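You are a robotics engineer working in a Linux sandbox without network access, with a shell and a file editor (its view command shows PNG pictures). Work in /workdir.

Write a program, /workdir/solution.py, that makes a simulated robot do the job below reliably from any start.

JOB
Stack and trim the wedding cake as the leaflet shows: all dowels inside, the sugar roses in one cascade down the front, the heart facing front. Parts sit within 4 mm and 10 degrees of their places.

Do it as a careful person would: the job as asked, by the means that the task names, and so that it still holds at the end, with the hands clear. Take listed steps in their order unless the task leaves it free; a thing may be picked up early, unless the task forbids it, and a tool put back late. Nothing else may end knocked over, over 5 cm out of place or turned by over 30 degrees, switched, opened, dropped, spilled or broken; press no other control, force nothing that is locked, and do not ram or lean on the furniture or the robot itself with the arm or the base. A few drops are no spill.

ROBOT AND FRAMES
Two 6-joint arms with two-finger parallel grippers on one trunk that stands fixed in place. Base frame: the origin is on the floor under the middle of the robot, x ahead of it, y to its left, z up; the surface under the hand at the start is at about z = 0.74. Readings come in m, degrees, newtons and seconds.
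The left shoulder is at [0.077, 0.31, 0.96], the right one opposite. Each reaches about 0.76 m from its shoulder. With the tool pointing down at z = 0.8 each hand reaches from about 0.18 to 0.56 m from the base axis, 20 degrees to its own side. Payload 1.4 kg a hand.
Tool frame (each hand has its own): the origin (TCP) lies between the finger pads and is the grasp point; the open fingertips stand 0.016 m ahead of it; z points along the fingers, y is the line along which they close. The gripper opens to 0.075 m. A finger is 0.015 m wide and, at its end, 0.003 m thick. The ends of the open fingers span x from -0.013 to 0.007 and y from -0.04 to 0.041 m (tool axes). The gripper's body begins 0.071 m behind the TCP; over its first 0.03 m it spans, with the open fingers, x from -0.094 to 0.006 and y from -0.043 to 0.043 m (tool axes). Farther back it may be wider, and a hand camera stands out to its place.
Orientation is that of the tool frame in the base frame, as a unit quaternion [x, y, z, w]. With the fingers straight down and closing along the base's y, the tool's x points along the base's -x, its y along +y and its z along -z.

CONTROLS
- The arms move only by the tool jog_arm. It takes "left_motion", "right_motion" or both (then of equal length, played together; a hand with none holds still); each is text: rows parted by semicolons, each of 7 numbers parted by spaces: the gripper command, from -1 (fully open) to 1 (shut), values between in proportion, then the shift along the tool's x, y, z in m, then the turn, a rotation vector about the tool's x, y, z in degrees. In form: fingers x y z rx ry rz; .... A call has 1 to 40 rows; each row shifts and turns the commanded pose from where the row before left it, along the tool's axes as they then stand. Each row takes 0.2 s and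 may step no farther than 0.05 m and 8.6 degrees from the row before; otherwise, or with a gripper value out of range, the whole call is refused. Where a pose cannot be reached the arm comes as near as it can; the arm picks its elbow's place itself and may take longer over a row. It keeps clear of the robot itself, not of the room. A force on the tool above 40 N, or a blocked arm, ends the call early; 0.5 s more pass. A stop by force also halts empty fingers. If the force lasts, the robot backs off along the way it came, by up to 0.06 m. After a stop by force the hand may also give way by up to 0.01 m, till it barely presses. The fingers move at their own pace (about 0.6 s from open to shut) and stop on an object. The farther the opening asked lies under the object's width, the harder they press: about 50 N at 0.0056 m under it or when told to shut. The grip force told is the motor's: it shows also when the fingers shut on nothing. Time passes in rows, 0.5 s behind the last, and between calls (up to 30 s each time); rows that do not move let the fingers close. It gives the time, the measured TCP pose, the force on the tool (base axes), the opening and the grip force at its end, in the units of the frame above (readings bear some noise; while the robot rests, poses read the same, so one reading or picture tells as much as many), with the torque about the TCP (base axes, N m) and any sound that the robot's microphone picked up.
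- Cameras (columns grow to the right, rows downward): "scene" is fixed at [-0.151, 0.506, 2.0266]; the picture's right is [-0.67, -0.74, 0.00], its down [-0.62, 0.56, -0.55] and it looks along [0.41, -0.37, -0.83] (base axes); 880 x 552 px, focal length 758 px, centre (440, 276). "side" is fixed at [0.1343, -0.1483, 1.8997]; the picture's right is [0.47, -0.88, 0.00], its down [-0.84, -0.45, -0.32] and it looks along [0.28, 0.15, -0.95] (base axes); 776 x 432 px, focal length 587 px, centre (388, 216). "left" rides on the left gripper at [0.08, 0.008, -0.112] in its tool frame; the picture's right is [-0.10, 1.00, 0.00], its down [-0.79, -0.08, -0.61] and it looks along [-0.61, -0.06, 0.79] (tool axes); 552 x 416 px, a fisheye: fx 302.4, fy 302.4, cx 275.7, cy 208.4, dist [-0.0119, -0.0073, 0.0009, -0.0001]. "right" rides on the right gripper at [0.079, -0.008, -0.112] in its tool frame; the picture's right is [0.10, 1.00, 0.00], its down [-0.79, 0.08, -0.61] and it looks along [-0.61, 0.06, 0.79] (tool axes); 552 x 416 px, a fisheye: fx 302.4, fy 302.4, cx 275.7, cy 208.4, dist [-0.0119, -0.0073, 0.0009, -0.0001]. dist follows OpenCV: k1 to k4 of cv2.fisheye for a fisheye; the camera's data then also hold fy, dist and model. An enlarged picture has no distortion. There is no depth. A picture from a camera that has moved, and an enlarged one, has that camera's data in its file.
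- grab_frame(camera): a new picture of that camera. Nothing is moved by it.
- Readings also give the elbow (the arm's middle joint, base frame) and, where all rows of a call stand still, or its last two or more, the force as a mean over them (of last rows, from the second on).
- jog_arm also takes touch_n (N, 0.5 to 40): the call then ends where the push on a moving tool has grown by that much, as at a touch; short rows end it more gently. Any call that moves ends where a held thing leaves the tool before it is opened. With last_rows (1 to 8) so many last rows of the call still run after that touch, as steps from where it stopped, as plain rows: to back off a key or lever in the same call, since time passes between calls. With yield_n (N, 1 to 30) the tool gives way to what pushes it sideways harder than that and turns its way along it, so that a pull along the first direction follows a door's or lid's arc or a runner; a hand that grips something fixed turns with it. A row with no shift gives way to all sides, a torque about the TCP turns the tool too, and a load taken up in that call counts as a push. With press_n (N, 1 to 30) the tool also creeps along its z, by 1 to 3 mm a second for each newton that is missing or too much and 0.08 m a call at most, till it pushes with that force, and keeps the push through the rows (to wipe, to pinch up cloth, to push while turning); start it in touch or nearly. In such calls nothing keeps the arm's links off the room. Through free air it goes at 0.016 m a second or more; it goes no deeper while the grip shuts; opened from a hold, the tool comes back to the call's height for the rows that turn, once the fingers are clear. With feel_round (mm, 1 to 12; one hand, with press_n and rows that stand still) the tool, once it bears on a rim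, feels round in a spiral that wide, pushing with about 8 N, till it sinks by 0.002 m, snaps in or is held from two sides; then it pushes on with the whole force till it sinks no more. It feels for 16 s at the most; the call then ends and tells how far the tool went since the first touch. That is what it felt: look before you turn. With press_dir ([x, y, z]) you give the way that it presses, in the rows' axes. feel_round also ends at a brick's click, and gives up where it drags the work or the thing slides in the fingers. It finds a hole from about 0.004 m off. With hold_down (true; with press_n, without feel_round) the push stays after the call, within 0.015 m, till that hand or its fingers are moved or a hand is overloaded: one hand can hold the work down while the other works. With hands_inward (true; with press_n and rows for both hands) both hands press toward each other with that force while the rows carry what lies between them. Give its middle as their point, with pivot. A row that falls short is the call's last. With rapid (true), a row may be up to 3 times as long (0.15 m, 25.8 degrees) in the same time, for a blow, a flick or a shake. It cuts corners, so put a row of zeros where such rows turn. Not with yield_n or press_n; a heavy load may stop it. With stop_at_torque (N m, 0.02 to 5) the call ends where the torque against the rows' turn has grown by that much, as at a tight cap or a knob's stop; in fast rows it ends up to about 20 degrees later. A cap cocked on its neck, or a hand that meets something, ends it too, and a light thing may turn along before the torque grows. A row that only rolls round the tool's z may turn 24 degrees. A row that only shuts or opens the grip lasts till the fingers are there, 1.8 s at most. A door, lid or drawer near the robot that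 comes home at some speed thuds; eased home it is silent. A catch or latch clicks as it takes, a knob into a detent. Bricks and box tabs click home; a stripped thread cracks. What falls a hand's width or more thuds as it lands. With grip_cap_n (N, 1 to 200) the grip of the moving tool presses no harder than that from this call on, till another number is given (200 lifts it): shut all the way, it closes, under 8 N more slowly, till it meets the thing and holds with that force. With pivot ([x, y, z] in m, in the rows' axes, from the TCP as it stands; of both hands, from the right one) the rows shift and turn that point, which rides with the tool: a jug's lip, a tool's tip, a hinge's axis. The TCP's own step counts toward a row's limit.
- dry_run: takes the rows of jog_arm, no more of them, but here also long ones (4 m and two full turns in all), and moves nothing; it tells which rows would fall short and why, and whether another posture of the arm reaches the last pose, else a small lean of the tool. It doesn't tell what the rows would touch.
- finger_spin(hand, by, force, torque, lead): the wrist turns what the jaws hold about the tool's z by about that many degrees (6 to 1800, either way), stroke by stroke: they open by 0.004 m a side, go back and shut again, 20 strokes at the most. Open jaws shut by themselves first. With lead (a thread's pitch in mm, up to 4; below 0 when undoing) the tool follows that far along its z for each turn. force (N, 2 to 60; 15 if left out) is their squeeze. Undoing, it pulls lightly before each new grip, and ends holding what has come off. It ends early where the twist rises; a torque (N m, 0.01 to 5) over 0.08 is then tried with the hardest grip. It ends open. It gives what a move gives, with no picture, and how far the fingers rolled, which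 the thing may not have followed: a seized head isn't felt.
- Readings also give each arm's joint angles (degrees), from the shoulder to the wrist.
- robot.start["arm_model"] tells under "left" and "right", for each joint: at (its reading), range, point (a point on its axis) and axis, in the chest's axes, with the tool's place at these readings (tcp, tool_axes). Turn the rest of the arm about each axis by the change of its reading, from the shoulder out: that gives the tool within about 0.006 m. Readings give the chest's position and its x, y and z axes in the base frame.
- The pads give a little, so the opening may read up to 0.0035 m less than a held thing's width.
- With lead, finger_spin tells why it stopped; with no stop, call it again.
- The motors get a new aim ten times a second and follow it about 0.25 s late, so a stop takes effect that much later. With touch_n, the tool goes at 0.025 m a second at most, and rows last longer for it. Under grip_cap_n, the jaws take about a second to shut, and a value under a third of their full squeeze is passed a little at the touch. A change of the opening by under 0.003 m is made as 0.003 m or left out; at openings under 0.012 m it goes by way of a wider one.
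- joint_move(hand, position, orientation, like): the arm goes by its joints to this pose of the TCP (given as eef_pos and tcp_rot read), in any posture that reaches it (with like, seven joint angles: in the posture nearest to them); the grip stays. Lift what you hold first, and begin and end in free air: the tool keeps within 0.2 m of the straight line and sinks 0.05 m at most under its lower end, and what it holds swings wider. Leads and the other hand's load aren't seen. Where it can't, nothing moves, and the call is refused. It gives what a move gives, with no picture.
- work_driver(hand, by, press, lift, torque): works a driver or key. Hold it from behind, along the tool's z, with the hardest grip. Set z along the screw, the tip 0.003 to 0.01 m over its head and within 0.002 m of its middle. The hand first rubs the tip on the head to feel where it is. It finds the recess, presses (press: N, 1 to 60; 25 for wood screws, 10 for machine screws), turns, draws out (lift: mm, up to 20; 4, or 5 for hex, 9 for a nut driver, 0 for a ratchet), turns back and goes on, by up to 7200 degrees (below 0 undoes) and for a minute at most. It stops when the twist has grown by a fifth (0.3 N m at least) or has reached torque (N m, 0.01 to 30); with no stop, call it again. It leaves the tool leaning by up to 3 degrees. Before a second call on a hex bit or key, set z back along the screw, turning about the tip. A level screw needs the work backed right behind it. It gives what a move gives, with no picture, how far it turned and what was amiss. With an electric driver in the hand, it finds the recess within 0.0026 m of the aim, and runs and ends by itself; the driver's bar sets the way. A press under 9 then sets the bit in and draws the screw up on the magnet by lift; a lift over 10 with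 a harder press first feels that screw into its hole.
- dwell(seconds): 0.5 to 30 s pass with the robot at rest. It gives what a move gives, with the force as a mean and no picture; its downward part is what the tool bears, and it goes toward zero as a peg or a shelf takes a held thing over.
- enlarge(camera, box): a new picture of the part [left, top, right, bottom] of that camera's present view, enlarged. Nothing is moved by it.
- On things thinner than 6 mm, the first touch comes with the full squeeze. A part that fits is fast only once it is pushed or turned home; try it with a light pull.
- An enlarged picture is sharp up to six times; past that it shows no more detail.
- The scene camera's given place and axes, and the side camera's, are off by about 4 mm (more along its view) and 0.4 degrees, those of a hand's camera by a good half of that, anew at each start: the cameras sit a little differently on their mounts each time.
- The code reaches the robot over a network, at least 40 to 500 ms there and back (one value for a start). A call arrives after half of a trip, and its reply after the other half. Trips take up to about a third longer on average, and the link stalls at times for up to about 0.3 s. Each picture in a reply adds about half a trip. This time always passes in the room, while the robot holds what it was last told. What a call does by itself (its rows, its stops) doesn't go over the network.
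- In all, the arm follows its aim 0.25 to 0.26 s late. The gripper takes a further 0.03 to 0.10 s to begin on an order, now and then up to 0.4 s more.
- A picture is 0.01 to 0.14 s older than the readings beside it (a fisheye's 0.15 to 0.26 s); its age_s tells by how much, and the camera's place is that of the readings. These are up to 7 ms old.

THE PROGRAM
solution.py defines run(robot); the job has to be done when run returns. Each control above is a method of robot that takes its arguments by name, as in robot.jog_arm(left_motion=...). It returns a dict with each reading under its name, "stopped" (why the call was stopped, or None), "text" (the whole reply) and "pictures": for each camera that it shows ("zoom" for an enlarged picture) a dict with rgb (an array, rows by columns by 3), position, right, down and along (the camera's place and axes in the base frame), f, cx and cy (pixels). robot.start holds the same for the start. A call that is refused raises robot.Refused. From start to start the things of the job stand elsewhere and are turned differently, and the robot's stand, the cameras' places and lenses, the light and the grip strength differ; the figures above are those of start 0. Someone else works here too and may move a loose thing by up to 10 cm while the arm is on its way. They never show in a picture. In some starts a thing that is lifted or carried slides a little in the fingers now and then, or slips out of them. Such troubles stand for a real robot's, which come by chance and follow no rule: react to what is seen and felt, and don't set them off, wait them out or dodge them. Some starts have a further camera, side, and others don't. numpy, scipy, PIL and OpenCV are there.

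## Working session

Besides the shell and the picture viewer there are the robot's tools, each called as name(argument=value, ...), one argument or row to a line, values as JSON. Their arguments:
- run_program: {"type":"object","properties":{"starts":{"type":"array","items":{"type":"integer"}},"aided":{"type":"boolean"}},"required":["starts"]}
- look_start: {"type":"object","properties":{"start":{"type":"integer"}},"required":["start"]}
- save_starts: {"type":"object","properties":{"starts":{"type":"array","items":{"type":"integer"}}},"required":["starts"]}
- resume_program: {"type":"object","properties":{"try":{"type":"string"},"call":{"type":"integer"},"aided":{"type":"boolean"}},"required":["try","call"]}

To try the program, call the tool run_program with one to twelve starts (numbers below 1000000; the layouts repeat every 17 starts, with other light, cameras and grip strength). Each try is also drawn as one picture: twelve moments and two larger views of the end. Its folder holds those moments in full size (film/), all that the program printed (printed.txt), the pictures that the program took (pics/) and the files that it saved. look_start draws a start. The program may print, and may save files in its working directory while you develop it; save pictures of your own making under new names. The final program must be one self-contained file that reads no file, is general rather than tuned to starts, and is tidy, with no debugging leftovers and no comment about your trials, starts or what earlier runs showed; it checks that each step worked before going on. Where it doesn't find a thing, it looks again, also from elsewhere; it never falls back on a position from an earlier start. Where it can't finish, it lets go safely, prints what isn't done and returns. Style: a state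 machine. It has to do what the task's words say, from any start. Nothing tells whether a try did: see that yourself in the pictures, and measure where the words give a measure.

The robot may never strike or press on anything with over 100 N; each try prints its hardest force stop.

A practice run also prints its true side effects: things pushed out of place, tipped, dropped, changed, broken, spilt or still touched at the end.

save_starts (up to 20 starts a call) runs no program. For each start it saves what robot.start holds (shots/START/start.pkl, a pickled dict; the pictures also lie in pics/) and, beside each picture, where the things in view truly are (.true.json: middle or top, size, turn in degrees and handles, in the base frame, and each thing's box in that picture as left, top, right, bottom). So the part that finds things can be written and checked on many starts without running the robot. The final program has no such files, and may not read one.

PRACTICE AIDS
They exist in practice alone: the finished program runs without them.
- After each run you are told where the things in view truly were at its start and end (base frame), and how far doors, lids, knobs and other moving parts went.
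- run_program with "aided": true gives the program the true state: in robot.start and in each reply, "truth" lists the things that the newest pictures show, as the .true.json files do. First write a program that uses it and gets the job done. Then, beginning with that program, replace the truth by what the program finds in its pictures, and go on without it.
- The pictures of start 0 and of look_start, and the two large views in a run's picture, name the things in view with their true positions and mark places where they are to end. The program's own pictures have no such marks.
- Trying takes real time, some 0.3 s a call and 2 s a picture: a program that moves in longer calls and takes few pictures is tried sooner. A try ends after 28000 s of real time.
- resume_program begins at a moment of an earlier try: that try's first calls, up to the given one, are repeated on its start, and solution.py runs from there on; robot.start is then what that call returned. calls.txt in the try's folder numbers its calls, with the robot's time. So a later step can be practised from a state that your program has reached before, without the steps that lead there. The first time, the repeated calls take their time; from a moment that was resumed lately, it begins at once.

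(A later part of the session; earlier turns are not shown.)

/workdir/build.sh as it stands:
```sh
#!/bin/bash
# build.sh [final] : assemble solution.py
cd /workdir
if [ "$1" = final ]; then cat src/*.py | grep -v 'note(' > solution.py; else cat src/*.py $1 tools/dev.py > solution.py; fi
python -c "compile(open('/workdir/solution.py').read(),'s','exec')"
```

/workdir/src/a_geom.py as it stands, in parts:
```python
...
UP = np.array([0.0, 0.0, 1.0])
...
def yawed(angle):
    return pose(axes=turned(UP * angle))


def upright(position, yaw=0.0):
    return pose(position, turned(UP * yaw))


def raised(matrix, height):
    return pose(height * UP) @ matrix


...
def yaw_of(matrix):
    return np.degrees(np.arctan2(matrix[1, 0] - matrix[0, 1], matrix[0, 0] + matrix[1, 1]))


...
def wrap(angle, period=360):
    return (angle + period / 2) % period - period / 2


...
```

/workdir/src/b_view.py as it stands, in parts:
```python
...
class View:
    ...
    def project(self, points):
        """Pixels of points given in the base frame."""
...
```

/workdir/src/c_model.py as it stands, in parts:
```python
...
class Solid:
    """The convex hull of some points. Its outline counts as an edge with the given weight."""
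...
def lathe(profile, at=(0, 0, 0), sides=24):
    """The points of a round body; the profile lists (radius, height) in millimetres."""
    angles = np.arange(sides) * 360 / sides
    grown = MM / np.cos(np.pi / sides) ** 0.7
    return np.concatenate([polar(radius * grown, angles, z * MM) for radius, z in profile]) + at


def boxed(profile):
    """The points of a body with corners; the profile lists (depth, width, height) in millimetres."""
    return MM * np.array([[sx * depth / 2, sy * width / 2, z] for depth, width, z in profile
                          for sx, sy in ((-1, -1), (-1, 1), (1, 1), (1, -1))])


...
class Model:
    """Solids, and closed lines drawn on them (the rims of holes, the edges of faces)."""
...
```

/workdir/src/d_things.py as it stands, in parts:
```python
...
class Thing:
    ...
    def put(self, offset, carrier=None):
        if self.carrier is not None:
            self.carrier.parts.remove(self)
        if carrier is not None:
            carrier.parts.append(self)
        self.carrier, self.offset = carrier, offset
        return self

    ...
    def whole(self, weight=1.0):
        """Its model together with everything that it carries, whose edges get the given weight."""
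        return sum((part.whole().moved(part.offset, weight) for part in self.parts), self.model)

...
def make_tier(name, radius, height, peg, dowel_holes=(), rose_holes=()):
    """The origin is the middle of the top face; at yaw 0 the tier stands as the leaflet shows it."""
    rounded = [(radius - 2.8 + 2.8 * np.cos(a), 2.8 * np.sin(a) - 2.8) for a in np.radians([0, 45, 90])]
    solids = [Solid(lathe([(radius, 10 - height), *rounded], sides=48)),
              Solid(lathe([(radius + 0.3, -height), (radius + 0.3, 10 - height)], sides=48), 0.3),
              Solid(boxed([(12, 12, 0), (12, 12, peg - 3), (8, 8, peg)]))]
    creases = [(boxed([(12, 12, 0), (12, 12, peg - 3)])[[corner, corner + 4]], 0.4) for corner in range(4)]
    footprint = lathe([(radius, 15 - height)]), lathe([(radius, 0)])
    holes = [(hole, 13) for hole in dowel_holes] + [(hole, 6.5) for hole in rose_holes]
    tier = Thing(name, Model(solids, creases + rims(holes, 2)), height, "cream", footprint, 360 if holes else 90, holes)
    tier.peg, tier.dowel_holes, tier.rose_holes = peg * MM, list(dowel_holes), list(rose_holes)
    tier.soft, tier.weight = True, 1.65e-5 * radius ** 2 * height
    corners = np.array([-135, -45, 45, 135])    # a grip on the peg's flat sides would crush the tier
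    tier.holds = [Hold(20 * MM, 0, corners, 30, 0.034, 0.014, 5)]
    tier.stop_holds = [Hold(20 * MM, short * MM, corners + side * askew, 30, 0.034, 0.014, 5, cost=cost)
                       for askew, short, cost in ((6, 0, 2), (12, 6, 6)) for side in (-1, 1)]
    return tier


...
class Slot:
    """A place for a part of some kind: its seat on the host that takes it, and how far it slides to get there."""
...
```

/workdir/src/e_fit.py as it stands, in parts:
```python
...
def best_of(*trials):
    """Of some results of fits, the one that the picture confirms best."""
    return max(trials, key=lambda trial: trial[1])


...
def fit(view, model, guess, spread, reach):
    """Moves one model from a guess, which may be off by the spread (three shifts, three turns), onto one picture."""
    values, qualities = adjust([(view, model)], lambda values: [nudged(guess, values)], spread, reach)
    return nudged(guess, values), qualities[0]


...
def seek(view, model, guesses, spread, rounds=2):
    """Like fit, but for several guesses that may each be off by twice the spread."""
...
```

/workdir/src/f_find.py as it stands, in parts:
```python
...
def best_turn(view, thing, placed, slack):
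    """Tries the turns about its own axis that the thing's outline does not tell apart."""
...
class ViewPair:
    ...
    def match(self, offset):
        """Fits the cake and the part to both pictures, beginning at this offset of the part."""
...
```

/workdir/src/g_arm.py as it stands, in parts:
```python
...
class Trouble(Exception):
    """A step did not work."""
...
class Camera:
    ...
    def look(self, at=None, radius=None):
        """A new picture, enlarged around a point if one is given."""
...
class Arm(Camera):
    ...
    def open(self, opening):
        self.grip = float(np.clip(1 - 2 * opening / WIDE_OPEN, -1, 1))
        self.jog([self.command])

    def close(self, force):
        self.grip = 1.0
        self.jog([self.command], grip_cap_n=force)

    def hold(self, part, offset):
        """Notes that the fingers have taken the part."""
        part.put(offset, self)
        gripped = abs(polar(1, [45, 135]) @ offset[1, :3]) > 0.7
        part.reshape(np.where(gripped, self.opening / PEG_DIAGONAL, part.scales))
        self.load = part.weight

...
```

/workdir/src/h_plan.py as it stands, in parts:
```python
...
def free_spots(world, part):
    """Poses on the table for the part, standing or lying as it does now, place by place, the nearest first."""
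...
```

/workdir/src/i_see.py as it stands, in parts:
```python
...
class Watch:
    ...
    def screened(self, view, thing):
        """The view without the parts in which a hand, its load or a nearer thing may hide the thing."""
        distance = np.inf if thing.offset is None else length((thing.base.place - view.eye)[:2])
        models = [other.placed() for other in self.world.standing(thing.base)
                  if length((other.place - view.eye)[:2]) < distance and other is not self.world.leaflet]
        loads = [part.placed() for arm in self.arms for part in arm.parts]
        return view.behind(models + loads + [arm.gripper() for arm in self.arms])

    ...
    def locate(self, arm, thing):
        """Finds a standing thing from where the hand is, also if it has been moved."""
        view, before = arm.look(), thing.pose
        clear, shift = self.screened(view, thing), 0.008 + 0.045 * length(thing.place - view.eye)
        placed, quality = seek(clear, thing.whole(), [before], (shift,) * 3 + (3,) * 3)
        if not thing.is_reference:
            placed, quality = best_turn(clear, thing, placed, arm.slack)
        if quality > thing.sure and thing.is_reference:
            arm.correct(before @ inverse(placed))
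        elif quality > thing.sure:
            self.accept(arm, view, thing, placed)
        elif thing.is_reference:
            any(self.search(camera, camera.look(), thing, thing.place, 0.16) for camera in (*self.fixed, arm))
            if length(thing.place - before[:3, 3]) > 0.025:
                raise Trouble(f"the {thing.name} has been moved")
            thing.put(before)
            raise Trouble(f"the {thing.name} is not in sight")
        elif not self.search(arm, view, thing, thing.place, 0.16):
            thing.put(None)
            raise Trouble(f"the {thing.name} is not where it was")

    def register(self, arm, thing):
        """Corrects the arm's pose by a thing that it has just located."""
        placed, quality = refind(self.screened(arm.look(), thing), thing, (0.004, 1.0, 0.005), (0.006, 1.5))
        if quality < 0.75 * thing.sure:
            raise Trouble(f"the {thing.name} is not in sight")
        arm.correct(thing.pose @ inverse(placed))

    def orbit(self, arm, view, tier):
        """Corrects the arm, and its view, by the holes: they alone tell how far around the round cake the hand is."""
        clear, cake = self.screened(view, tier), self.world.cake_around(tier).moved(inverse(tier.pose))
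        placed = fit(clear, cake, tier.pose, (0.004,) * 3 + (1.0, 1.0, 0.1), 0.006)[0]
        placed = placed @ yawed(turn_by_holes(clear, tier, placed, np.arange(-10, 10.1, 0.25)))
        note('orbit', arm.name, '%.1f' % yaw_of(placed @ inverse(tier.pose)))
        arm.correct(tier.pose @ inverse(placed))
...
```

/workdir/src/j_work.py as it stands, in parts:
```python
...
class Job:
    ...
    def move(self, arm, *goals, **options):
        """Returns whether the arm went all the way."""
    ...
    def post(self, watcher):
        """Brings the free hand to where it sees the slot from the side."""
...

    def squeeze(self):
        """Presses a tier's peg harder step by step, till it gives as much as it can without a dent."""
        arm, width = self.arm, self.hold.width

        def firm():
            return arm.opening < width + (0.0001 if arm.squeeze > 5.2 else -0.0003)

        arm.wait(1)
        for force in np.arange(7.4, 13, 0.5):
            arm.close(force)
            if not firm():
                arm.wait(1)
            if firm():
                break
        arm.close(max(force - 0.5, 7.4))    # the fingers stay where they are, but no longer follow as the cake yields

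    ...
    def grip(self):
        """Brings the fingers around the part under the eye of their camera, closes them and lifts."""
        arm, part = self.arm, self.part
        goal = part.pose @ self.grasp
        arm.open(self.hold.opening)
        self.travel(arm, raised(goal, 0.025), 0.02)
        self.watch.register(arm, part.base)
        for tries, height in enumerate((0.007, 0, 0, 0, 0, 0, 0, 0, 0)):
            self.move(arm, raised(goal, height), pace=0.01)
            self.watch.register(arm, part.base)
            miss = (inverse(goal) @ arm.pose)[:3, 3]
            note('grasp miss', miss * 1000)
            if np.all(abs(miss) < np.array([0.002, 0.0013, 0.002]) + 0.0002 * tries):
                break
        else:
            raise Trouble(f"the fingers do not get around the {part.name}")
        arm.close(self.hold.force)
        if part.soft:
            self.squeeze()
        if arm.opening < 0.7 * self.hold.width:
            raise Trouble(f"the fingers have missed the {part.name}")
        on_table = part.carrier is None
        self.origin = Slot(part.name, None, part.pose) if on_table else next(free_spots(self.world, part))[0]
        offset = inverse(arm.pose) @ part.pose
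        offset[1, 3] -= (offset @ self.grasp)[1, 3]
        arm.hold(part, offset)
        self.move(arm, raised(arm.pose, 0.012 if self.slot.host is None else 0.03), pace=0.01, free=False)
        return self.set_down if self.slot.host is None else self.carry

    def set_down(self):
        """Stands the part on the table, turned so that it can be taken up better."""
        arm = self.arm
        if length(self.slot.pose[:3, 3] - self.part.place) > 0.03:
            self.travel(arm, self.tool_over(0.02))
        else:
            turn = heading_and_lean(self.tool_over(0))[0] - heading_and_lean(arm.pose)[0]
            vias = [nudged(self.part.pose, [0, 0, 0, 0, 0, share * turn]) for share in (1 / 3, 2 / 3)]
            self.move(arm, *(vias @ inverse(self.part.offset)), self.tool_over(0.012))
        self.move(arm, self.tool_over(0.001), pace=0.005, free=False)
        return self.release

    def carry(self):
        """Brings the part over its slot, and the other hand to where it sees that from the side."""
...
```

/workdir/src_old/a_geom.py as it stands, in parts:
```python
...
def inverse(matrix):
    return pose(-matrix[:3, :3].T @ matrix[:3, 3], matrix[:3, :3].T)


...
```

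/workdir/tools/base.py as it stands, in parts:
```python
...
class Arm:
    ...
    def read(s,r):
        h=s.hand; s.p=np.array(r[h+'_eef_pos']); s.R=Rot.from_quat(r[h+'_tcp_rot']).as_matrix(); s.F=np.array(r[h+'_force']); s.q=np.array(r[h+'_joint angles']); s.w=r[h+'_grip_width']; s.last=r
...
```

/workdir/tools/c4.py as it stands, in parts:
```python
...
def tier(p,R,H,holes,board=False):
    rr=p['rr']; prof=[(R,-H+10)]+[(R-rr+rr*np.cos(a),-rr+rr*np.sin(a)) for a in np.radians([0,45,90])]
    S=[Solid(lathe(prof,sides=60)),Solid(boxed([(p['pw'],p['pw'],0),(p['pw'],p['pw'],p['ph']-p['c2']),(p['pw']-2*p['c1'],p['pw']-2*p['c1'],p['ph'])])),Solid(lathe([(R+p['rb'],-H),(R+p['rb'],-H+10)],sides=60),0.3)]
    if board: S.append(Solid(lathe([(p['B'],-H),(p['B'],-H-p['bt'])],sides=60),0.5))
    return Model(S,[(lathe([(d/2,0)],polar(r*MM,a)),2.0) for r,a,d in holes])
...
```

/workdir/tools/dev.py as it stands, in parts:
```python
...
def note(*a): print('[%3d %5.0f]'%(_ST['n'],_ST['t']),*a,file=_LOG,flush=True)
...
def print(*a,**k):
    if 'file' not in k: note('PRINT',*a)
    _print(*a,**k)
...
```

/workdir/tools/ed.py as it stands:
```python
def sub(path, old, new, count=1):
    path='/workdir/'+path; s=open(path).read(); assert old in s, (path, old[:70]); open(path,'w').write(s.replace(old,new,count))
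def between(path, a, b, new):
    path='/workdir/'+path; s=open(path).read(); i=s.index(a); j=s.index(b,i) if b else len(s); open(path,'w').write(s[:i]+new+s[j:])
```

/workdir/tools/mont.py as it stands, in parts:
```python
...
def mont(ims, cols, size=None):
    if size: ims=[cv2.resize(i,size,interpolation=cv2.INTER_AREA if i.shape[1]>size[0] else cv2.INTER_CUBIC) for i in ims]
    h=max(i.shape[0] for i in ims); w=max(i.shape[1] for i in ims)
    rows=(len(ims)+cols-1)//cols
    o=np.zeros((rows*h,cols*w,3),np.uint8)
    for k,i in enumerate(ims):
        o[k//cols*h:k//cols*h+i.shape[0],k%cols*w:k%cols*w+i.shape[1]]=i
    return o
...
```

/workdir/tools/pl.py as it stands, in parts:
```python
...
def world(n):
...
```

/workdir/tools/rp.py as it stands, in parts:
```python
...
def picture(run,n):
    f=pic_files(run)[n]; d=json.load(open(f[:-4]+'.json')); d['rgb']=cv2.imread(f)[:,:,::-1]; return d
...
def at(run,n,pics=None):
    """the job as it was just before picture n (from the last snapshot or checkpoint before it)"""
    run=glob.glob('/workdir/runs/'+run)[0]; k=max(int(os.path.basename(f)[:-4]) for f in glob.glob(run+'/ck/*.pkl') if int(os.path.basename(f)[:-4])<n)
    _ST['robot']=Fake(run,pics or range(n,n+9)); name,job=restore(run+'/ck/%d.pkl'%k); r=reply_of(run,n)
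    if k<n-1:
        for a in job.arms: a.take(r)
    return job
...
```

View /workdir/my/m1.png

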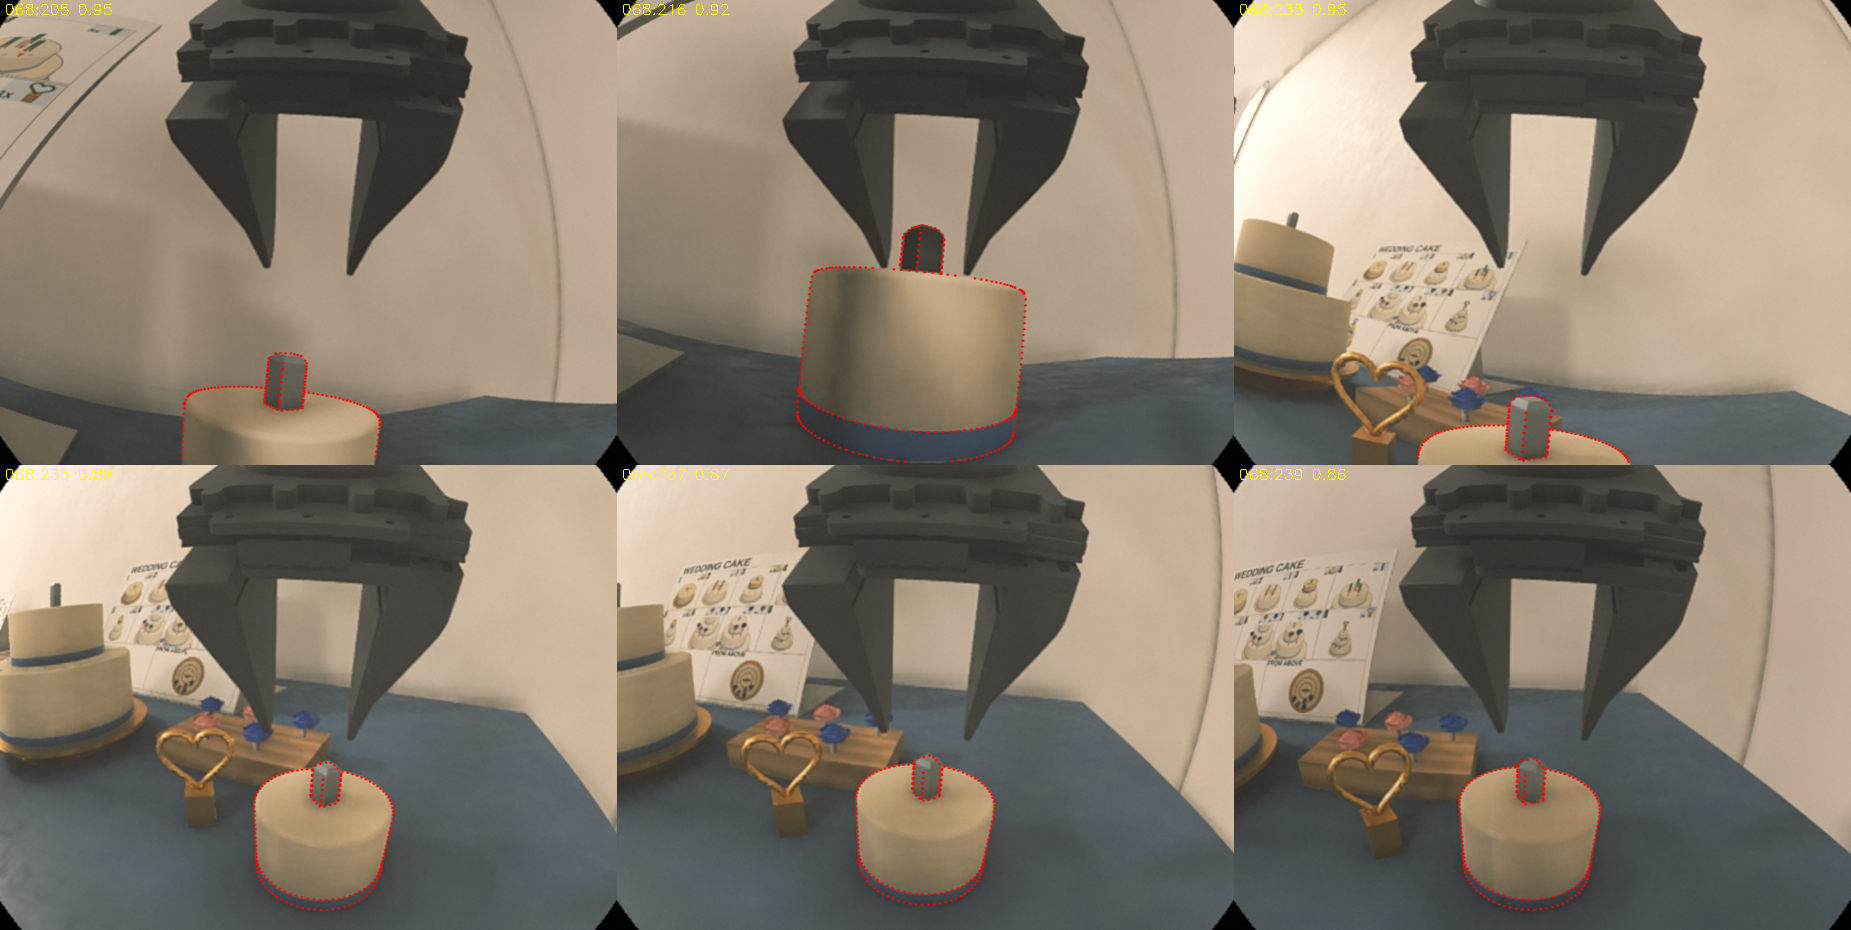

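```bash
cd /workdir; cat tools/rp.py; cat src/b_view.py src/c_model.py
```

```text
"""offline replay: job state at a checkpoint, arm readings and pictures of later calls"""
import os,sys,glob,json,re,pickle,types,cv2,numpy as np
os.makedirs('/tmp/rp',exist_ok=True); os.chdir('/tmp/rp'); sys.path.insert(0,'/workdir/tools')
exec(''.join(open(f).read() for f in sorted(glob.glob('/workdir/src/*.py')))+open('/workdir/tools/dev.py').read())
from ov import pic_files; from mont import mont
_LOG=sys.stdout if os.environ.get('V') else _LOG; print=_print
_ST['robot0']=types.SimpleNamespace(start=pickle.load(open(glob.glob('/workdir/shots/*/start.pkl')[0],'rb')))
def reply_of(run,n):
    last=None
    for l in open(run+'/texts.txt'):
        k=int(l.split()[0])
        if k>n: break
        if 'eef_pos' in l: last=l
    return {k:json.loads(v) for k,v in re.findall(r'(\w+_(?:eef_pos|tcp_rot|grip_width|finger_force)): (\[[^\]]*\]|[\d.]+)',last)}
def picture(run,n):
    f=pic_files(run)[n]; d=json.load(open(f[:-4]+'.json')); d['rgb']=cv2.imread(f)[:,:,::-1]; return d
class Fake:
    def __init__(s,run,ns): s.run,s.ns=run,list(ns); s.Refused=KeyError
    def grab_frame(s,camera): n=s.ns.pop(0); _ST['n']=n; return {'pictures':{camera:picture(s.run,n)}}
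    def enlarge(s,camera,box): n=s.ns.pop(0); _ST['n']=n; return {'pictures':{'zoom':picture(s.run,n)}}
def at(run,n,pics=None):
    """the job as it was just before picture n (from the last snapshot or checkpoint before it)"""
    run=glob.glob('/workdir/runs/'+run)[0]; k=max(int(os.path.basename(f)[:-4]) for f in glob.glob(run+'/ck/*.pkl') if int(os.path.basename(f)[:-4])<n)
    _ST['robot']=Fake(run,pics or range(n,n+9)); name,job=restore(run+'/ck/%d.pkl'%k); r=reply_of(run,n)
    if k<n-1:
        for a in job.arms: a.take(r)
    return job
def draw(view,models,size=None):
    im=view.colours[:,:,::-1].clip(0,255).astype(np.uint8).copy(); k=(size or im.shape[1])/im.shape[1]; im=cv2.resize(im,None,fx=k,fy=k,interpolation=cv2.INTER_CUBIC)
    for m,c in zip(models,[(0,0,255),(0,200,0),(255,0,255)]):
        u=view.project(m.edges(view.eye,6*length(view.eye-m.solids[0].middle)/view.f/k)[0])
        for p in u[view.shows(u)]: cv2.circle(im,tuple(np.round(((p+.5)*k-.5)*16).astype(int)),9,c,-1,cv2.LINE_AA,4)
    return im[::-1,::-1].copy()
# ----------------------------------------------------------------------------------------------
# Pictures
# ----------------------------------------------------------------------------------------------
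def ramp(value, low, high):
    return np.clip((value - low) / (high - low), 0, 1)


class View:
    """A picture together with the camera that took it."""

    def __init__(self, picture):
        self.colours = cv2.GaussianBlur(np.asarray(picture["rgb"], np.float32), (0, 0), 0.8)
        self.size = np.array(self.colours.shape[1::-1])
        self.eye = np.array(picture["position"], float)
        u, _, v = np.linalg.svd(np.array([picture["right"], picture["down"], picture["along"]], float))
        self.axes = u @ v
        self.f = picture["f"]
        self.centre = np.array([picture["cx"], picture["cy"]]) - 0.5
        self.fisheye = picture["dist"] if picture.get("model") == "fisheye" else None
        self.hidden = np.zeros(self.colours.shape[:2], np.uint8)

    def moved(self, matrix):
        """The same picture, with the camera's pose changed by the matrix."""
        view = copy.copy(self)
        view.eye, view.axes = carry(matrix, self.eye), self.axes @ matrix[:3, :3].T
        return view

    def project(self, points):
        """Pixels of points given in the base frame."""
        local = (points - self.eye) @ self.axes.T
        if self.fisheye is None:
            return self.centre + self.f * local[..., :2] / np.maximum(local[..., 2:], 1e-3)
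        aside = np.maximum(length(local[..., :2]), 1e-9)
        angle = np.arctan2(aside, local[..., 2])
        bent = angle * np.polyval([*self.fisheye[::-1], 1], np.minimum(angle, 1.4) ** 2)
        return self.centre + self.f * local[..., :2] * (bent / aside)[..., None]

    def behind(self, models, margin=0.002):
        """This view with the parts masked that the models cover."""
        masked = copy.copy(self)
        masked.hidden = self.hidden.copy()
        for solid in (solid for model in models for solid in model.solids):
            depth = (solid.middle - self.eye) @ self.axes[2]
            if depth > 0.02:
                rim = along_loop(solid.outline(self.eye), 0.004)[0]
                corners = [np.clip(self.project(rim), -8000, 8000).round().astype(np.int32)]
                cv2.fillPoly(masked.hidden, corners, 1)
                cv2.polylines(masked.hidden, corners, True, 1, int(2 * margin * self.f / depth) + 1)
        return masked

    def shows(self, pixels):
        inside = np.all((pixels > 2) & (pixels < self.size - 3), -1)
        if self.fisheye is not None:
            inside &= length(pixels - self.centre) < 1.03 * self.f
        return inside & (self.sample(self.hidden, pixels)[..., 0] == 0)

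    @staticmethod
    def sample(image, pixels):
        grid = pixels.astype(np.float32).reshape(pixels.shape[0], -1, 2)
        values = cv2.remap(image, grid, None, cv2.INTER_LINEAR, borderMode=cv2.BORDER_REPLICATE)
        return values.reshape(*pixels.shape[:-1], -1)

    def tones(self, pixels):
        """Brightness, redness and yellowness at the pixels, on a log scale."""
        red, green, blue = np.moveaxis(np.log(self.sample(self.colours, pixels) + 20), -1, 0)
        return (red + green + blue) / 3, red - green, (red + green) / 2 - blue

    def likeness(self, colour, points):
        """How well the picture has the named colour at the points, from 0 to 1."""
        bright, red, yellow = self.tones(self.project(points))
        if colour == "cream":
            return ramp(bright, 4.55, 4.8) * ramp(yellow, 0.0, 0.12) * ramp(red + yellow / 2, 0.46, 0.34)
        if colour == "wood":
            return ramp(red + yellow, 0.08, 0.35) * ramp(bright, 5.45, 5.2)
        if colour == "gold":
            return ramp(yellow, 0.0, 0.2) * ramp(bright, 5.45, 5.2)
        if colour == "pink":
            return ramp(red + yellow, 0.0, 0.3)
        return ramp(red + yellow, 0.0, -0.15)


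# ----------------------------------------------------------------------------------------------
# Shapes: convex solids, and lines drawn on them
# ----------------------------------------------------------------------------------------------
class Solid:
    """The convex hull of some points. Its outline counts as an edge with the given weight."""

    def __init__(self, points, weight=1.0, planes=None):
        self.points, self.weight = np.asarray(points, float).reshape(-1, 3), weight
        self.planes = np.unique(ConvexHull(self.points).equations.round(6), axis=0) if planes is None else planes
        self.middle = (self.points.min(0) + self.points.max(0)) / 2
        self.radius = length(self.points - self.middle).max()

    def moved(self, matrix, weight):
        return Solid(carry(matrix, self.points), self.weight * weight, self.planes @ inverse(matrix))

    def entry(self, eye, rays):
        """How far along each unit ray the solid begins; infinite where the ray misses it."""
        distance = np.full(len(rays), np.inf)
        offset = self.middle - eye
        near = offset @ offset - (rays @ offset) ** 2 < self.radius ** 2
        if near.any():
            rate = rays[near] @ self.planes[:, :3].T
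            rate[rate == 0] = 1e-12
            cross = -(self.planes[:, :3] @ eye + self.planes[:, 3]) / rate
            enters = np.where(rate < 0, cross, -np.inf).max(1)
            leaves = np.where(rate > 0, cross, np.inf).min(1)
            distance[near] = np.where((enters < leaves) & (enters > 0), enters, np.inf)
        return distance

    def outline(self, eye):
        """The corners of the silhouette as it is seen from the eye."""
        along = unit(self.middle - eye)
        across = unit(np.cross(along, [0.31, 0.53, 0.79]))
        local = (self.points - eye) @ np.array([across, np.cross(along, across), along]).T
        flat = 1000 * local[:, :2] / np.maximum(local[:, 2:], 1e-4)
        return self.points[cv2.convexHull(flat.astype(np.float32), returnPoints=False)[:, 0]]


def lathe(profile, at=(0, 0, 0), sides=24):
    """The points of a round body; the profile lists (radius, height) in millimetres."""
    angles = np.arange(sides) * 360 / sides
    grown = MM / np.cos(np.pi / sides) ** 0.7
    return np.concatenate([polar(radius * grown, angles, z * MM) for radius, z in profile]) + at


def boxed(profile):
    """The points of a body with corners; the profile lists (depth, width, height) in millimetres."""
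    return MM * np.array([[sx * depth / 2, sy * width / 2, z] for depth, width, z in profile
                          for sx, sy in ((-1, -1), (-1, 1), (1, 1), (1, -1))])


def along_loop(corners, spacing, least=12):
    """Evenly spaced points on a closed line, and the line's direction at them."""
    closed = np.vstack([corners, corners[:1]])
    way = np.concatenate([[0], np.cumsum(length(np.diff(closed, axis=0)))])
    count = max(least, int(way[-1] / spacing))
    steps = (np.arange(count) + 0.5) * way[-1] / count
    piece = np.searchsorted(way, steps) - 1
    direction = unit(closed[piece + 1] - closed[piece])
    return closed[piece] + direction * (steps - way[piece])[:, None], direction


class Model:
    """Solids, and closed lines drawn on them (the rims of holes, the edges of faces)."""

    def __init__(self, solids=(), lines=()):
        self.solids, self.lines = list(solids), list(lines)

    def __add__(self, other):
        return Model(self.solids + other.solids, self.lines + other.lines)

    def moved(self, matrix, weight=1.0):
        return Model([solid.moved(matrix, weight) for solid in self.solids],
                     [(carry(matrix, line), own * weight) for line, own in self.lines])

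    def bulk(self):
        """The radius of a ball around its first solid that holds it all."""
        return max(length(solid.points - self.solids[0].middle).max() for solid in self.solids)

    def clearance(self, points, far=0.1):
        """The distance of each point from the solids, rather too small than too great, and at most far."""
        distance = np.full(points.shape[:-1], far)
        for solid in self.solids:
            around = length(points - solid.middle) - solid.radius
            near = around < distance
            if near.any():
                faces = (points[near] @ solid.planes[:, :3].T + solid.planes[:, 3]).max(1)
                distance[near] = np.minimum(distance[near], np.maximum(faces, around[near]))
        return distance

    def edges(self, eye, spacing):
        """Points on the edges that the eye sees, the edges' direction there, and their weights."""
        loops = [(solid.outline(eye), solid.weight, index) for index, solid in enumerate(self.solids) if solid.weight]
        loops += [(line, weight, -1) for line, weight in self.lines if weight]
        pieces = [along_loop(line, spacing) for line, _, _ in loops]
        points, directions = (np.concatenate(column) for column in zip(*pieces))
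        weights, owners = np.repeat([loop[1:] for loop in loops], [len(piece[0]) for piece in pieces], axis=0).T
        rays, distance = unit(points - eye), length(points - eye)
        seen = np.ones(len(points), bool)
        for index, solid in enumerate(self.solids):
            seen &= (owners == index) | (solid.entry(eye, rays) > distance - 0.0006)
        return points[seen], directions[seen], weights[seen]
```

```bash
cd /workdir; cat > /tmp/t1.py <<'EOF'
exec(open('/workdir/tools/rp.py').read())
ims=[]
for n in (233,235,237,239,241,243,246,252):
    job=at('059_start1068',n); arm=job.arms[1]; t=job.world.small; view=arm.look()
    clear=job.watch.screened(view,t)
    placed,q=seek(clear,t.whole(),[t.pose],(0.015,)*3+(3,)*3)
    print(n,'scales',t.scales,'prior yaw %.1f'%yaw_of(t.pose),'seek %.1f q %.2f'%(yaw_of(placed),q),'cam az %.0f'%np.degrees(np.arctan2(*(t.place-view.eye)[1::-1])))
    spread=(0.005,0.005,0.015,3,3,8)
    print('  ',' '.join('%d>%.0f:%.3f'%(yaw_of(placed)+k,yaw_of(p),q) for k in range(0,90,15) for p,q in [fit(clear,t.whole(),placed@yawed(k),spread,0.004)]))
    u=view.project(carry(placed,[0,0,0.012])).astype(int); im=picture(glob.glob('/workdir/runs/059_start1068')[0],n)['rgb'][:,:,::-1]
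    r=26 if n not in(233,252) else 40
    c=np.pad(im,((50,50),(50,50),(0,0)))[u[1]+50-r:u[1]+50+r,u[0]+50-r:u[0]+50+r][::-1,::-1]; ims.append(cv2.resize(c,(400,400),interpolation=cv2.INTER_CUBIC))
cv2.imwrite('/workdir/my/m1.png',mont(ims,4))
EOF
python /tmp/t1.py
```

```text
233 scales [1. 1.] prior yaw 60.0 seek 60.1 q 0.92 cam az 25
   60>60:0.947 75>75:0.877 90>84:0.859 105>102:0.681 120>125:0.636 135>145:0.887
235 scales [1. 1.] prior yaw 60.1 seek 59.9 q 0.87 cam az 14
   59>60:0.832 74>72:0.809 89>86:0.773 104>103:0.754 119>126:0.810 134>138:0.884
237 scales [1. 1.] prior yaw 47.4 seek 47.8 q 0.82 cam az 4
   47>50:0.814 62>62:0.832 77>75:0.762 92>87:0.762 107>115:0.819 122>124:0.867
239 scales [1. 1.] prior yaw 34.3 seek 33.4 q 0.78 cam az -6
   33>32:0.785 48>48:0.812 63>60:0.845 78>76:0.782 93>96:0.808 108>107:0.859
241 scales [1. 1.] prior yaw 17.0 seek 17.8 q 0.67 cam az -19
   17>18:0.668 32>32:0.676 47>56:0.862 62>61:0.854 77>79:0.859 92>89:0.799
243 scales [1. 1.] prior yaw 55.8 seek 55.8 q 0.83 cam az 10
   55>58:0.844 70>67:0.828 85>82:0.761 100>98:0.751 115>123:0.819 130>134:0.879
246 scales [1. 1.] prior yaw 43.9 seek 43.3 q 0.80 cam az 1
   43>43:0.787 58>58:0.817 73>74:0.744 88>81:0.761 103>105:0.750 118>121:0.848
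252 scales [1. 1.] prior yaw 43.9 seek 43.7 q 0.75 cam az 1
   43>43:0.750 58>58:0.803 73>68:0.677 88>86:0.731 103>113:0.777 118>120:0.855
```

View /workdir/my/m1.png

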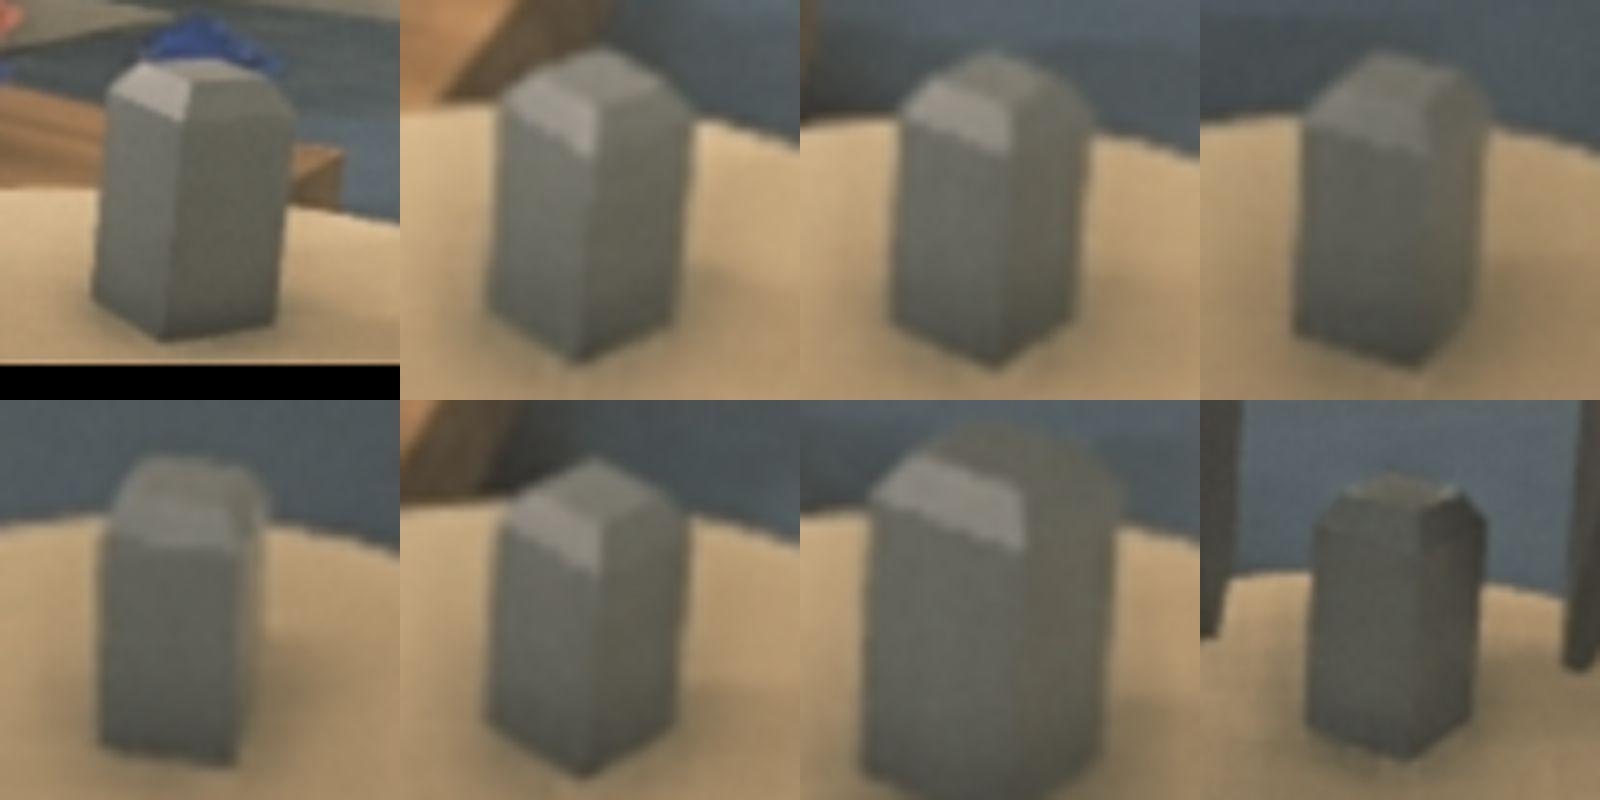

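```bash
cd /workdir; cat > tools/py.py <<'EOF'
exec(open('/workdir/tools/rp.py').read())
def peg_turn(view,tier,placed):
    peg=Model(tier.plain.solids[2:],tier.plain.lines)
    R=[fit(view,peg,placed@yawed(k),(0.001,)*3+(0.3,0.3,8),0.0015) for k in range(0,90,10)]
    return R
for pat in sys.argv[1:]:
  for run in sorted(glob.glob('/workdir/runs/'+pat)):
    if not os.path.exists(run+'/ck'): continue
    for l in open(run+'/log.txt'):
        m=re.match(r'\[ *(\d+) .*locate (\w+) small.* q ([\d.]+) .* at \[.*?\] ([\d.-]+)',l)
        if not m: continue
        n=int(m.group(1))
        try: job=at(os.path.basename(run),n)
        except Exception as e: continue
        arm=job.arms[m.group(2)=='right']; t=job.world.small; view=arm.look(); clear=job.watch.screened(view,t)
        placed,q=seek(clear,t.whole(),[t.pose],(0.015,)*3+(3,)*3)
        placed,q=best_turn(clear,t,placed,arm.slack)
        if q<0.68: continue
        R=peg_turn(clear,t,placed); p,pq=best_of(*R)
        print(run[-13:],n,'dent %.1f'%(100-100*t.scales.min()),'prior %.0f'%(yaw_of(t.pose)%90),'old %.1f'%(yaw_of(placed)%90),'peg %.1f q %.2f'%(yaw_of(p)%90,pq),'diff %.1f'%wrap(yaw_of(p)-yaw_of(placed),90),'|',' '.join('%d:%d'%(wrap(yaw_of(a)-yaw_of(p),90),b*100) for a,b in R),flush=True)
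EOF
python tools/py.py '059*' '058*' '056*' 2>&1 | cut -c1-170
```

```text
059_start1068 205 dent 0.0 prior 10 old 9.6 peg 9.6 q 0.88 diff 0.0 | 0:87 2:87 21:73 24:73 28:71 44:45 -23:38 -5:76 0:87
059_start1068 233 dent 3.3 prior 60 old 60.1 peg 58.9 q 0.92 diff -1.2 | 0:92 10:70 26:71 28:69 29:69 -43:39 -22:39 -7:76 -6:77
059_start1068 235 dent 3.3 prior 60 old 47.6 peg 59.1 q 0.93 diff 11.5 | -8:81 0:93 3:89 14:77 20:63 32:45 -37:21 -26:45 -15:71
059_start1068 237 dent 3.3 prior 47 old 34.4 peg 58.0 q 0.91 diff 23.6 | -22:64 -11:81 0:91 3:91 9:75 20:47 37:19 -38:40 -27:60
059_start1068 239 dent 3.3 prior 34 old 17.4 peg 62.8 q 0.81 diff -44.6 | 43:54 -40:57 -23:53 -9:68 -2:78 0:80 4:78 30:41 41:60
059_start1068 241 dent 3.3 prior 17 old 55.7 peg 61.4 q 0.69 diff 5.6 | 0:68 1:66 16:52 18:48 30:31 40:29 -36:2 -24:37 -7:41
059_start1068 243 dent 3.3 prior 56 old 43.8 peg 61.8 q 0.87 diff 18.0 | -17:73 -6:77 0:86 7:79 13:72 26:41 42:19 -30:50 -21:72
058_start1051 72 dent 0.0 prior 10 old 8.6 peg 9.8 q 0.87 diff 1.3 | 0:87 0:87 22:72 30:70 32:70 35:67 -37:38 -6:54 0:85
058_start1051 100 dent 2.7 prior 60 old 60.1 peg 52.4 q 0.83 diff -7.8 | 6:75 15:57 34:73 36:72 38:72 -36:40 -18:43 -1:81 0:82
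058_start1051 102 dent 2.7 prior 60 old 47.8 peg 60.6 q 0.91 diff 12.9 | -9:79 0:91 4:89 11:76 19:45 33:45 -40:15 -27:50 -16:72
058_start1051 104 dent 2.7 prior 48 old 37.0 peg 58.4 q 0.89 diff 21.4 | -20:68 -10:81 0:89 4:85 10:79 22:45 36:21 -36:42 -25:64
058_start1051 122 dent 3.3 prior 71 old 70.0 peg 68.4 q 0.89 diff -1.6 | 0:88 10:81 21:76 27:68 35:51 -41:37 -23:29 -9:83 -5:85
058_start1085 71 dent 0.0 prior 9 old 9.2 peg 9.3 q 0.87 diff 0.2 | 0:86 0:86 21:53 32:60 34:62 39:54 -35:33 -3:78 0:86
058_start1085 101 dent 1.0 prior 15 old 15.5 peg 15.3 q 0.94 diff -0.2 | 0:93 6:80 19:68 22:66 35:41 44:37 -23:49 -7:79 -3:83
058_start1085 103 dent 1.0 prior 15 old 15.5 peg 15.2 q 0.83 diff -0.3 | 0:82 10:73 16:68 24:39 33:39 -33:42 -23:40 -13:76 -8:75
058_start1102 58 dent 0.0 prior 9 old 10.0 peg 10.9 q 0.88 diff 0.9 | -1:85 0:88 22:66 29:64 31:61 -43:36 -31:16 -5:77 -2:83
058_start1102 87 dent 3.9 prior 15 old 14.5 peg 2.6 q 0.81 diff -11.9 | 10:62 18:49 39:68 41:70 43:74 -30:38 -13:45 0:81 1:81
058_start1102 89 dent 3.9 prior 15 old 80.3 peg 12.4 q 0.91 diff 22.1 | -15:70 -12:70 0:90 3:90 17:74 21:68 31:35 -42:14 -23:57
058_start1119 67 dent 0.0 prior 10 old 10.0 peg 10.1 q 0.88 diff 0.1 | 0:88 1:88 16:74 19:72 32:41 42:38 -24:41 -4:75 0:88
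058_start1119 92 dent 2.1 prior 15 old 15.1 peg 14.5 q 0.91 diff -0.7 | 0:91 9:64 22:70 28:64 37:44 -44:40 -26:11 -10:59 -5:79
058_start1119 94 dent 2.1 prior 15 old 13.9 peg 14.7 q 0.91 diff 0.8 | 0:90 8:75 14:75 20:70 33:28 -33:28 -20:70 -15:77 -8:82
058_start1136 74 dent 0.0 prior 10 old 10.0 peg 9.8 q 0.82 diff -0.2 | 0:81 3:81 19:53 34:70 42:71 44:73 -37:43 -11:46 -1:81
058_start1136 103 dent 3.3 prior 15 old 14.5 peg 12.6 q 0.92 diff -1.8 | 0:91 2:88 21:46 36:64 38:64 43:38 -32:39 -5:77 -4:78
058_start1136 105 dent 3.3 prior 14 old 14.7 peg 14.8 q 0.89 diff 0.1 | 0:89 9:82 14:77 20:66 35:25 -37:23 -19:70 -15:73 -8:84
056_start1033 437 dent 0.0 prior 44 old 42.1 peg 42.2 q 0.88 diff 0.0 | 0:87 5:80 12:68 25:42 35:41 -39:23 -26:36 -10:72 -3:77
056_start1034 399 dent 0.0 prior 10 old 10.8 peg 10.8 q 0.90 diff -0.0 | 0:90 9:80 16:79 20:80 32:45 41:38 -24:50 -6:80 -1:88
056_start1034 424 dent 1.5 prior 75 old 75.2 peg 75.1 q 0.93 diff -0.1 | 0:92 11:82 14:80 17:81 34:43 -34:48 -16:56 -11:81 -9:80
056_start1034 427 dent 1.5 prior 75 old 75.0 peg 74.9 q 0.89 diff -0.1 | 0:88 9:73 18:78 23:75 36:42 -35:23 -21:73 -14:78 -8:82
056_start1035 336 dent 0.0 prior 85 old 86.4 peg 86.5 q 0.93 diff 0.1 | 0:93 1:91 9:54 28:17 -44:47 -34:65 -30:63 -19:77 -3:88
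056_start1036 343 dent 0.0 prior 43 old 55.0 peg 29.5 q 0.83 diff -25.4 | 22:80 29:73 42:51 -41:48 -21:31 -8:54 0:83 8:76 15:80
056_start1036 345 dent 0.0 prior 55 old 41.1 peg 41.9 q 0.85 diff 0.8 | 0:85 1:83 15:44 29:39 41:40 -35:58 -32:56 -22:38 -2:83
056_start1036 347 dent 0.0 prior 41 old 42.4 peg 50.6 q 0.83 diff 8.3 | -7:80 0:82 6:77 15:48 28:32 43:23 -31:50 -22:75 -14:76
056_start1037 364 dent 0.0 prior 33 old 25.6 peg 25.1 q 0.84 diff -0.5 | 4:81 8:81 19:72 27:76 33:61 44:37 -29:16 -12:44 0:83
056_start1038 342 dent 0.0 prior 73 old 72.0 peg 71.9 q 0.92 diff -0.1 | 0:92 4:84 11:78 23:40 36:28 -36:45 -23:47 -11:73 -2:92
056_start1039 408 dent 0.0 prior 59 old 56.4 peg 54.6 q 0.93 diff -1.8 | 1:90 7:80 14:71 24:39 36:32 -36:7 -23:39 -7:76 0:92
056_start1040 385 dent 0.0 prior 12 old 12.0 peg 9.3 q 0.91 diff -2.7 | 2:88 8:76 15:67 31:40 39:37 -38:21 -21:37 -7:74 0:90
056_start1041 337 dent 0.0 prior 20 old 19.8 peg 19.6 q 0.89 diff -0.2 | 0:88 5:83 13:72 23:49 37:12 -38:19 -23:40 -12:76 -5:75
056_start1042 345 dent 0.0 prior 7 old 7.8 peg 7.9 q 0.89 diff 0.0 | 0:89 3:85 11:77 24:43 41:14 -37:40 -25:38 -14:63 -6:75
056_start1043 387 dent 0.0 prior 83 old 83.7 peg 84.3 q 0.82 diff 0.5 | 0:82 6:79 11:79 24:42 34:40 -40:12 -25:44 -12:78 -6:78
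056_start1044 354 dent 0.0 prior 78 old 78.8 peg 78.7 q 0.91 diff -0.1 | 0:90 7:80 17:75 24:68 36:41 -40:30 -22:53 -11:73 -3:89
```

```bash
cd /workdir; python - <<'EOF'
import sys; sys.path.insert(0,'tools')
from ed import sub,between
sub('src/d_things.py','''    solids = [Solid(lathe([(radius, 10 - height), *rounded], sides=48)),
              Solid(lathe([(radius + 0.3, -height), (radius + 0.3, 10 - height)], sides=48), 0.3),
              Solid(boxed([(12, 12, 0), (12, 12, peg - 3), (8, 8, peg)]))]
    creases = [(boxed([(12, 12, 0), (12, 12, peg - 3)])[[corner, corner + 4]], 0.4) for corner in range(4)]
''','''    post = boxed([(12, 12, 0), (12, 12, peg - 3), (8, 8, peg)])
    solids = [Solid(lathe([(radius, 10 - height), *rounded], sides=48)),
              Solid(lathe([(radius + 0.3, -height), (radius + 0.3, 10 - height)], sides=48), 0.3), Solid(post)]
    creases = [(post[[corner, corner + 4]], 0.4) for corner in range(4)]
''')
sub('src/d_things.py','''    tier.soft, tier.weight = True''','''    tier.post = Model(solids[2:], [*creases, (post[4:8], 0.4), (post[8:], 0.4)])
    tier.soft, tier.weight = True''')
sub('src/i_see.py','''            raise Trouble(f"the {thing.name} is not where it was")

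''','''            raise Trouble(f"the {thing.name} is not where it was")
        if thing is self.world.small:
            self.turn_by_peg(arm, thing)

    def turn_by_peg(self, arm, tier):
        """A tier without holes shows how it is turned only by its peg."""
        view = self.screened(arm.look(tier.place + tier.peg / 2 * UP, 0.02), tier)
        trials = [fit(view, tier.post, tier.pose @ yawed(turn), (0.0015,) * 3 + (0.3, 0.3, 8), 0.002)
                  for turn in range(-40, 41, 10)]
        placed, quality = best_of(*trials)
        note('PEG %.1f -> %.1f q %.2f' % (yaw_of(tier.pose), yaw_of(placed), quality), ' '.join('%d:%d' % (wrap(yaw_of(a) - yaw_of(placed), 90), b * 100) for a, b in trials))
        if quality > 0.5:
            tier.put(upright(tier.place, yaw_of(placed)))

''')
sub('src/j_work.py','''    def squeeze(self):
        """Presses a tier's peg harder step by step, till it gives as much as it can without a dent."""
''','''    def squeeze(self, most=13.0):
        """Presses a tier's peg harder step by step, till it gives as much as it can without a dent."""
''')
sub('src/j_work.py','np.arange(7.4, 13, 0.5)','np.arange(7.4, most, 0.5)')
between('src/j_work.py','''        arm.close(self.hold.force)
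        if part.soft:''','''    def set_down(self):''','''        arm.close(self.hold.force)
        on_table = part.carrier is None
        if part.soft:
            self.squeeze(13 if on_table else 8.5)    # a tier gives only once it is clear of the peg below
        if arm.opening < 0.7 * self.hold.width:
            raise Trouble(f"the fingers have missed the {part.name}")
        self.origin = Slot(part.name, None, part.pose) if on_table else next(free_spots(self.world, part))[0]
        offset = inverse(arm.pose) @ part.pose
        offset[1, 3] -= (offset @ self.grasp)[1, 3]
        arm.hold(part, offset)
        self.move(arm, raised(arm.pose, 0.012 if self.slot.host is None else 0.03), pace=0.01, free=False)
        if part.soft and not on_table:
            self.squeeze(13)
            arm.hold(part, offset)
        return self.set_down if self.slot.host is None else self.carry

''')
sub('src/j_work.py','def squeeze(self, most=13.0):','def squeeze(self, most):')
EOF
./build.sh; echo /workdir/runs/058_start1068/ck/63.pkl > resume.txt
```

```text
(no output)
```

resume_program(
  try="058_start1068",
  call=63,
)

```text
start 1068: the program ran to its end; ended at 434 s after 191 calls; force stops 0; side effects: none; picture: runs/060_start1068/film.png
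truly, at the start (base frame, m): long dowel middle [0.598, 0.313, 0.786], turned -97.0 degrees; long dowel middle [0.592, 0.263, 0.786], turned -97.0 degrees; long dowel middle [0.585, 0.213, 0.786], turned -97.0 degrees; long dowel middle [0.579, 0.164, 0.786], turned -97.0 degrees; medium cake tier middle [0.352, 0.265, 0.786], turned 6.0 degrees; short dowel middle [0.545, 0.294, 0.777], turned -97.0 degrees; short dowel middle [0.539, 0.245, 0.777], turned -97.0 degrees; short dowel middle [0.532, 0.195, 0.777], turned -97.0 degrees; small cake tier middle [0.764, -0.307, 0.78], turned -170.0 degrees; blue sugar rose middle [0.557, -0.225, 0.775], turned -89.0 degrees; pink sugar rose middle [0.558, -0.285, 0.775], turned -89.0 degrees; blue sugar rose middle [0.559, -0.345, 0.775], turned -89.0 degrees; pink sugar rose middle [0.503, -0.256, 0.775], turned -89.0 degrees; blue sugar rose middle [0.504, -0.316, 0.775], turned -89.0 degrees; heart topper middle [0.414, -0.312, 0.78], turned 125.0 degrees; sugar flower block middle [0.531, -0.285, 0.754], turned -89.0 degrees
truly, at the end (base frame, m): long dowel middle [0.598, 0.313, 0.786], turned -97.0 degrees; long dowel middle [0.592, 0.263, 0.786], turned -97.0 degrees; long dowel middle [0.585, 0.213, 0.786], turned -97.0 degrees; long dowel middle [0.579, 0.164, 0.786], turned -97.0 degrees; medium cake tier middle [0.45, -0.05, 0.896], turned -89.0 degrees; short dowel middle [0.545, 0.294, 0.777], turned -97.0 degrees; short dowel middle [0.539, 0.245, 0.777], turned -97.0 degrees; short dowel middle [0.532, 0.195, 0.777], turned -97.0 degrees; small cake tier middle [0.45, -0.05, 0.952], turned -87.0 degrees; blue sugar rose middle [0.557, -0.225, 0.775], turned -89.0 degrees; pink sugar rose middle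 [0.558, -0.285, 0.775], turned -89.0 degrees; blue sugar rose middle [0.559, -0.345, 0.775], turned -89.0 degrees; pink sugar rose middle [0.503, -0.256, 0.775], turned -89.0 degrees; blue sugar rose middle [0.504, -0.316, 0.775], turned -89.0 degrees; heart topper middle [0.414, -0.312, 0.78], turned 125.0 degrees; sugar flower block middle [0.531, -0.285, 0.754], turned -89.0 degrees
In step 'check': the medium tier does not sit right.
The cake is finished.
```

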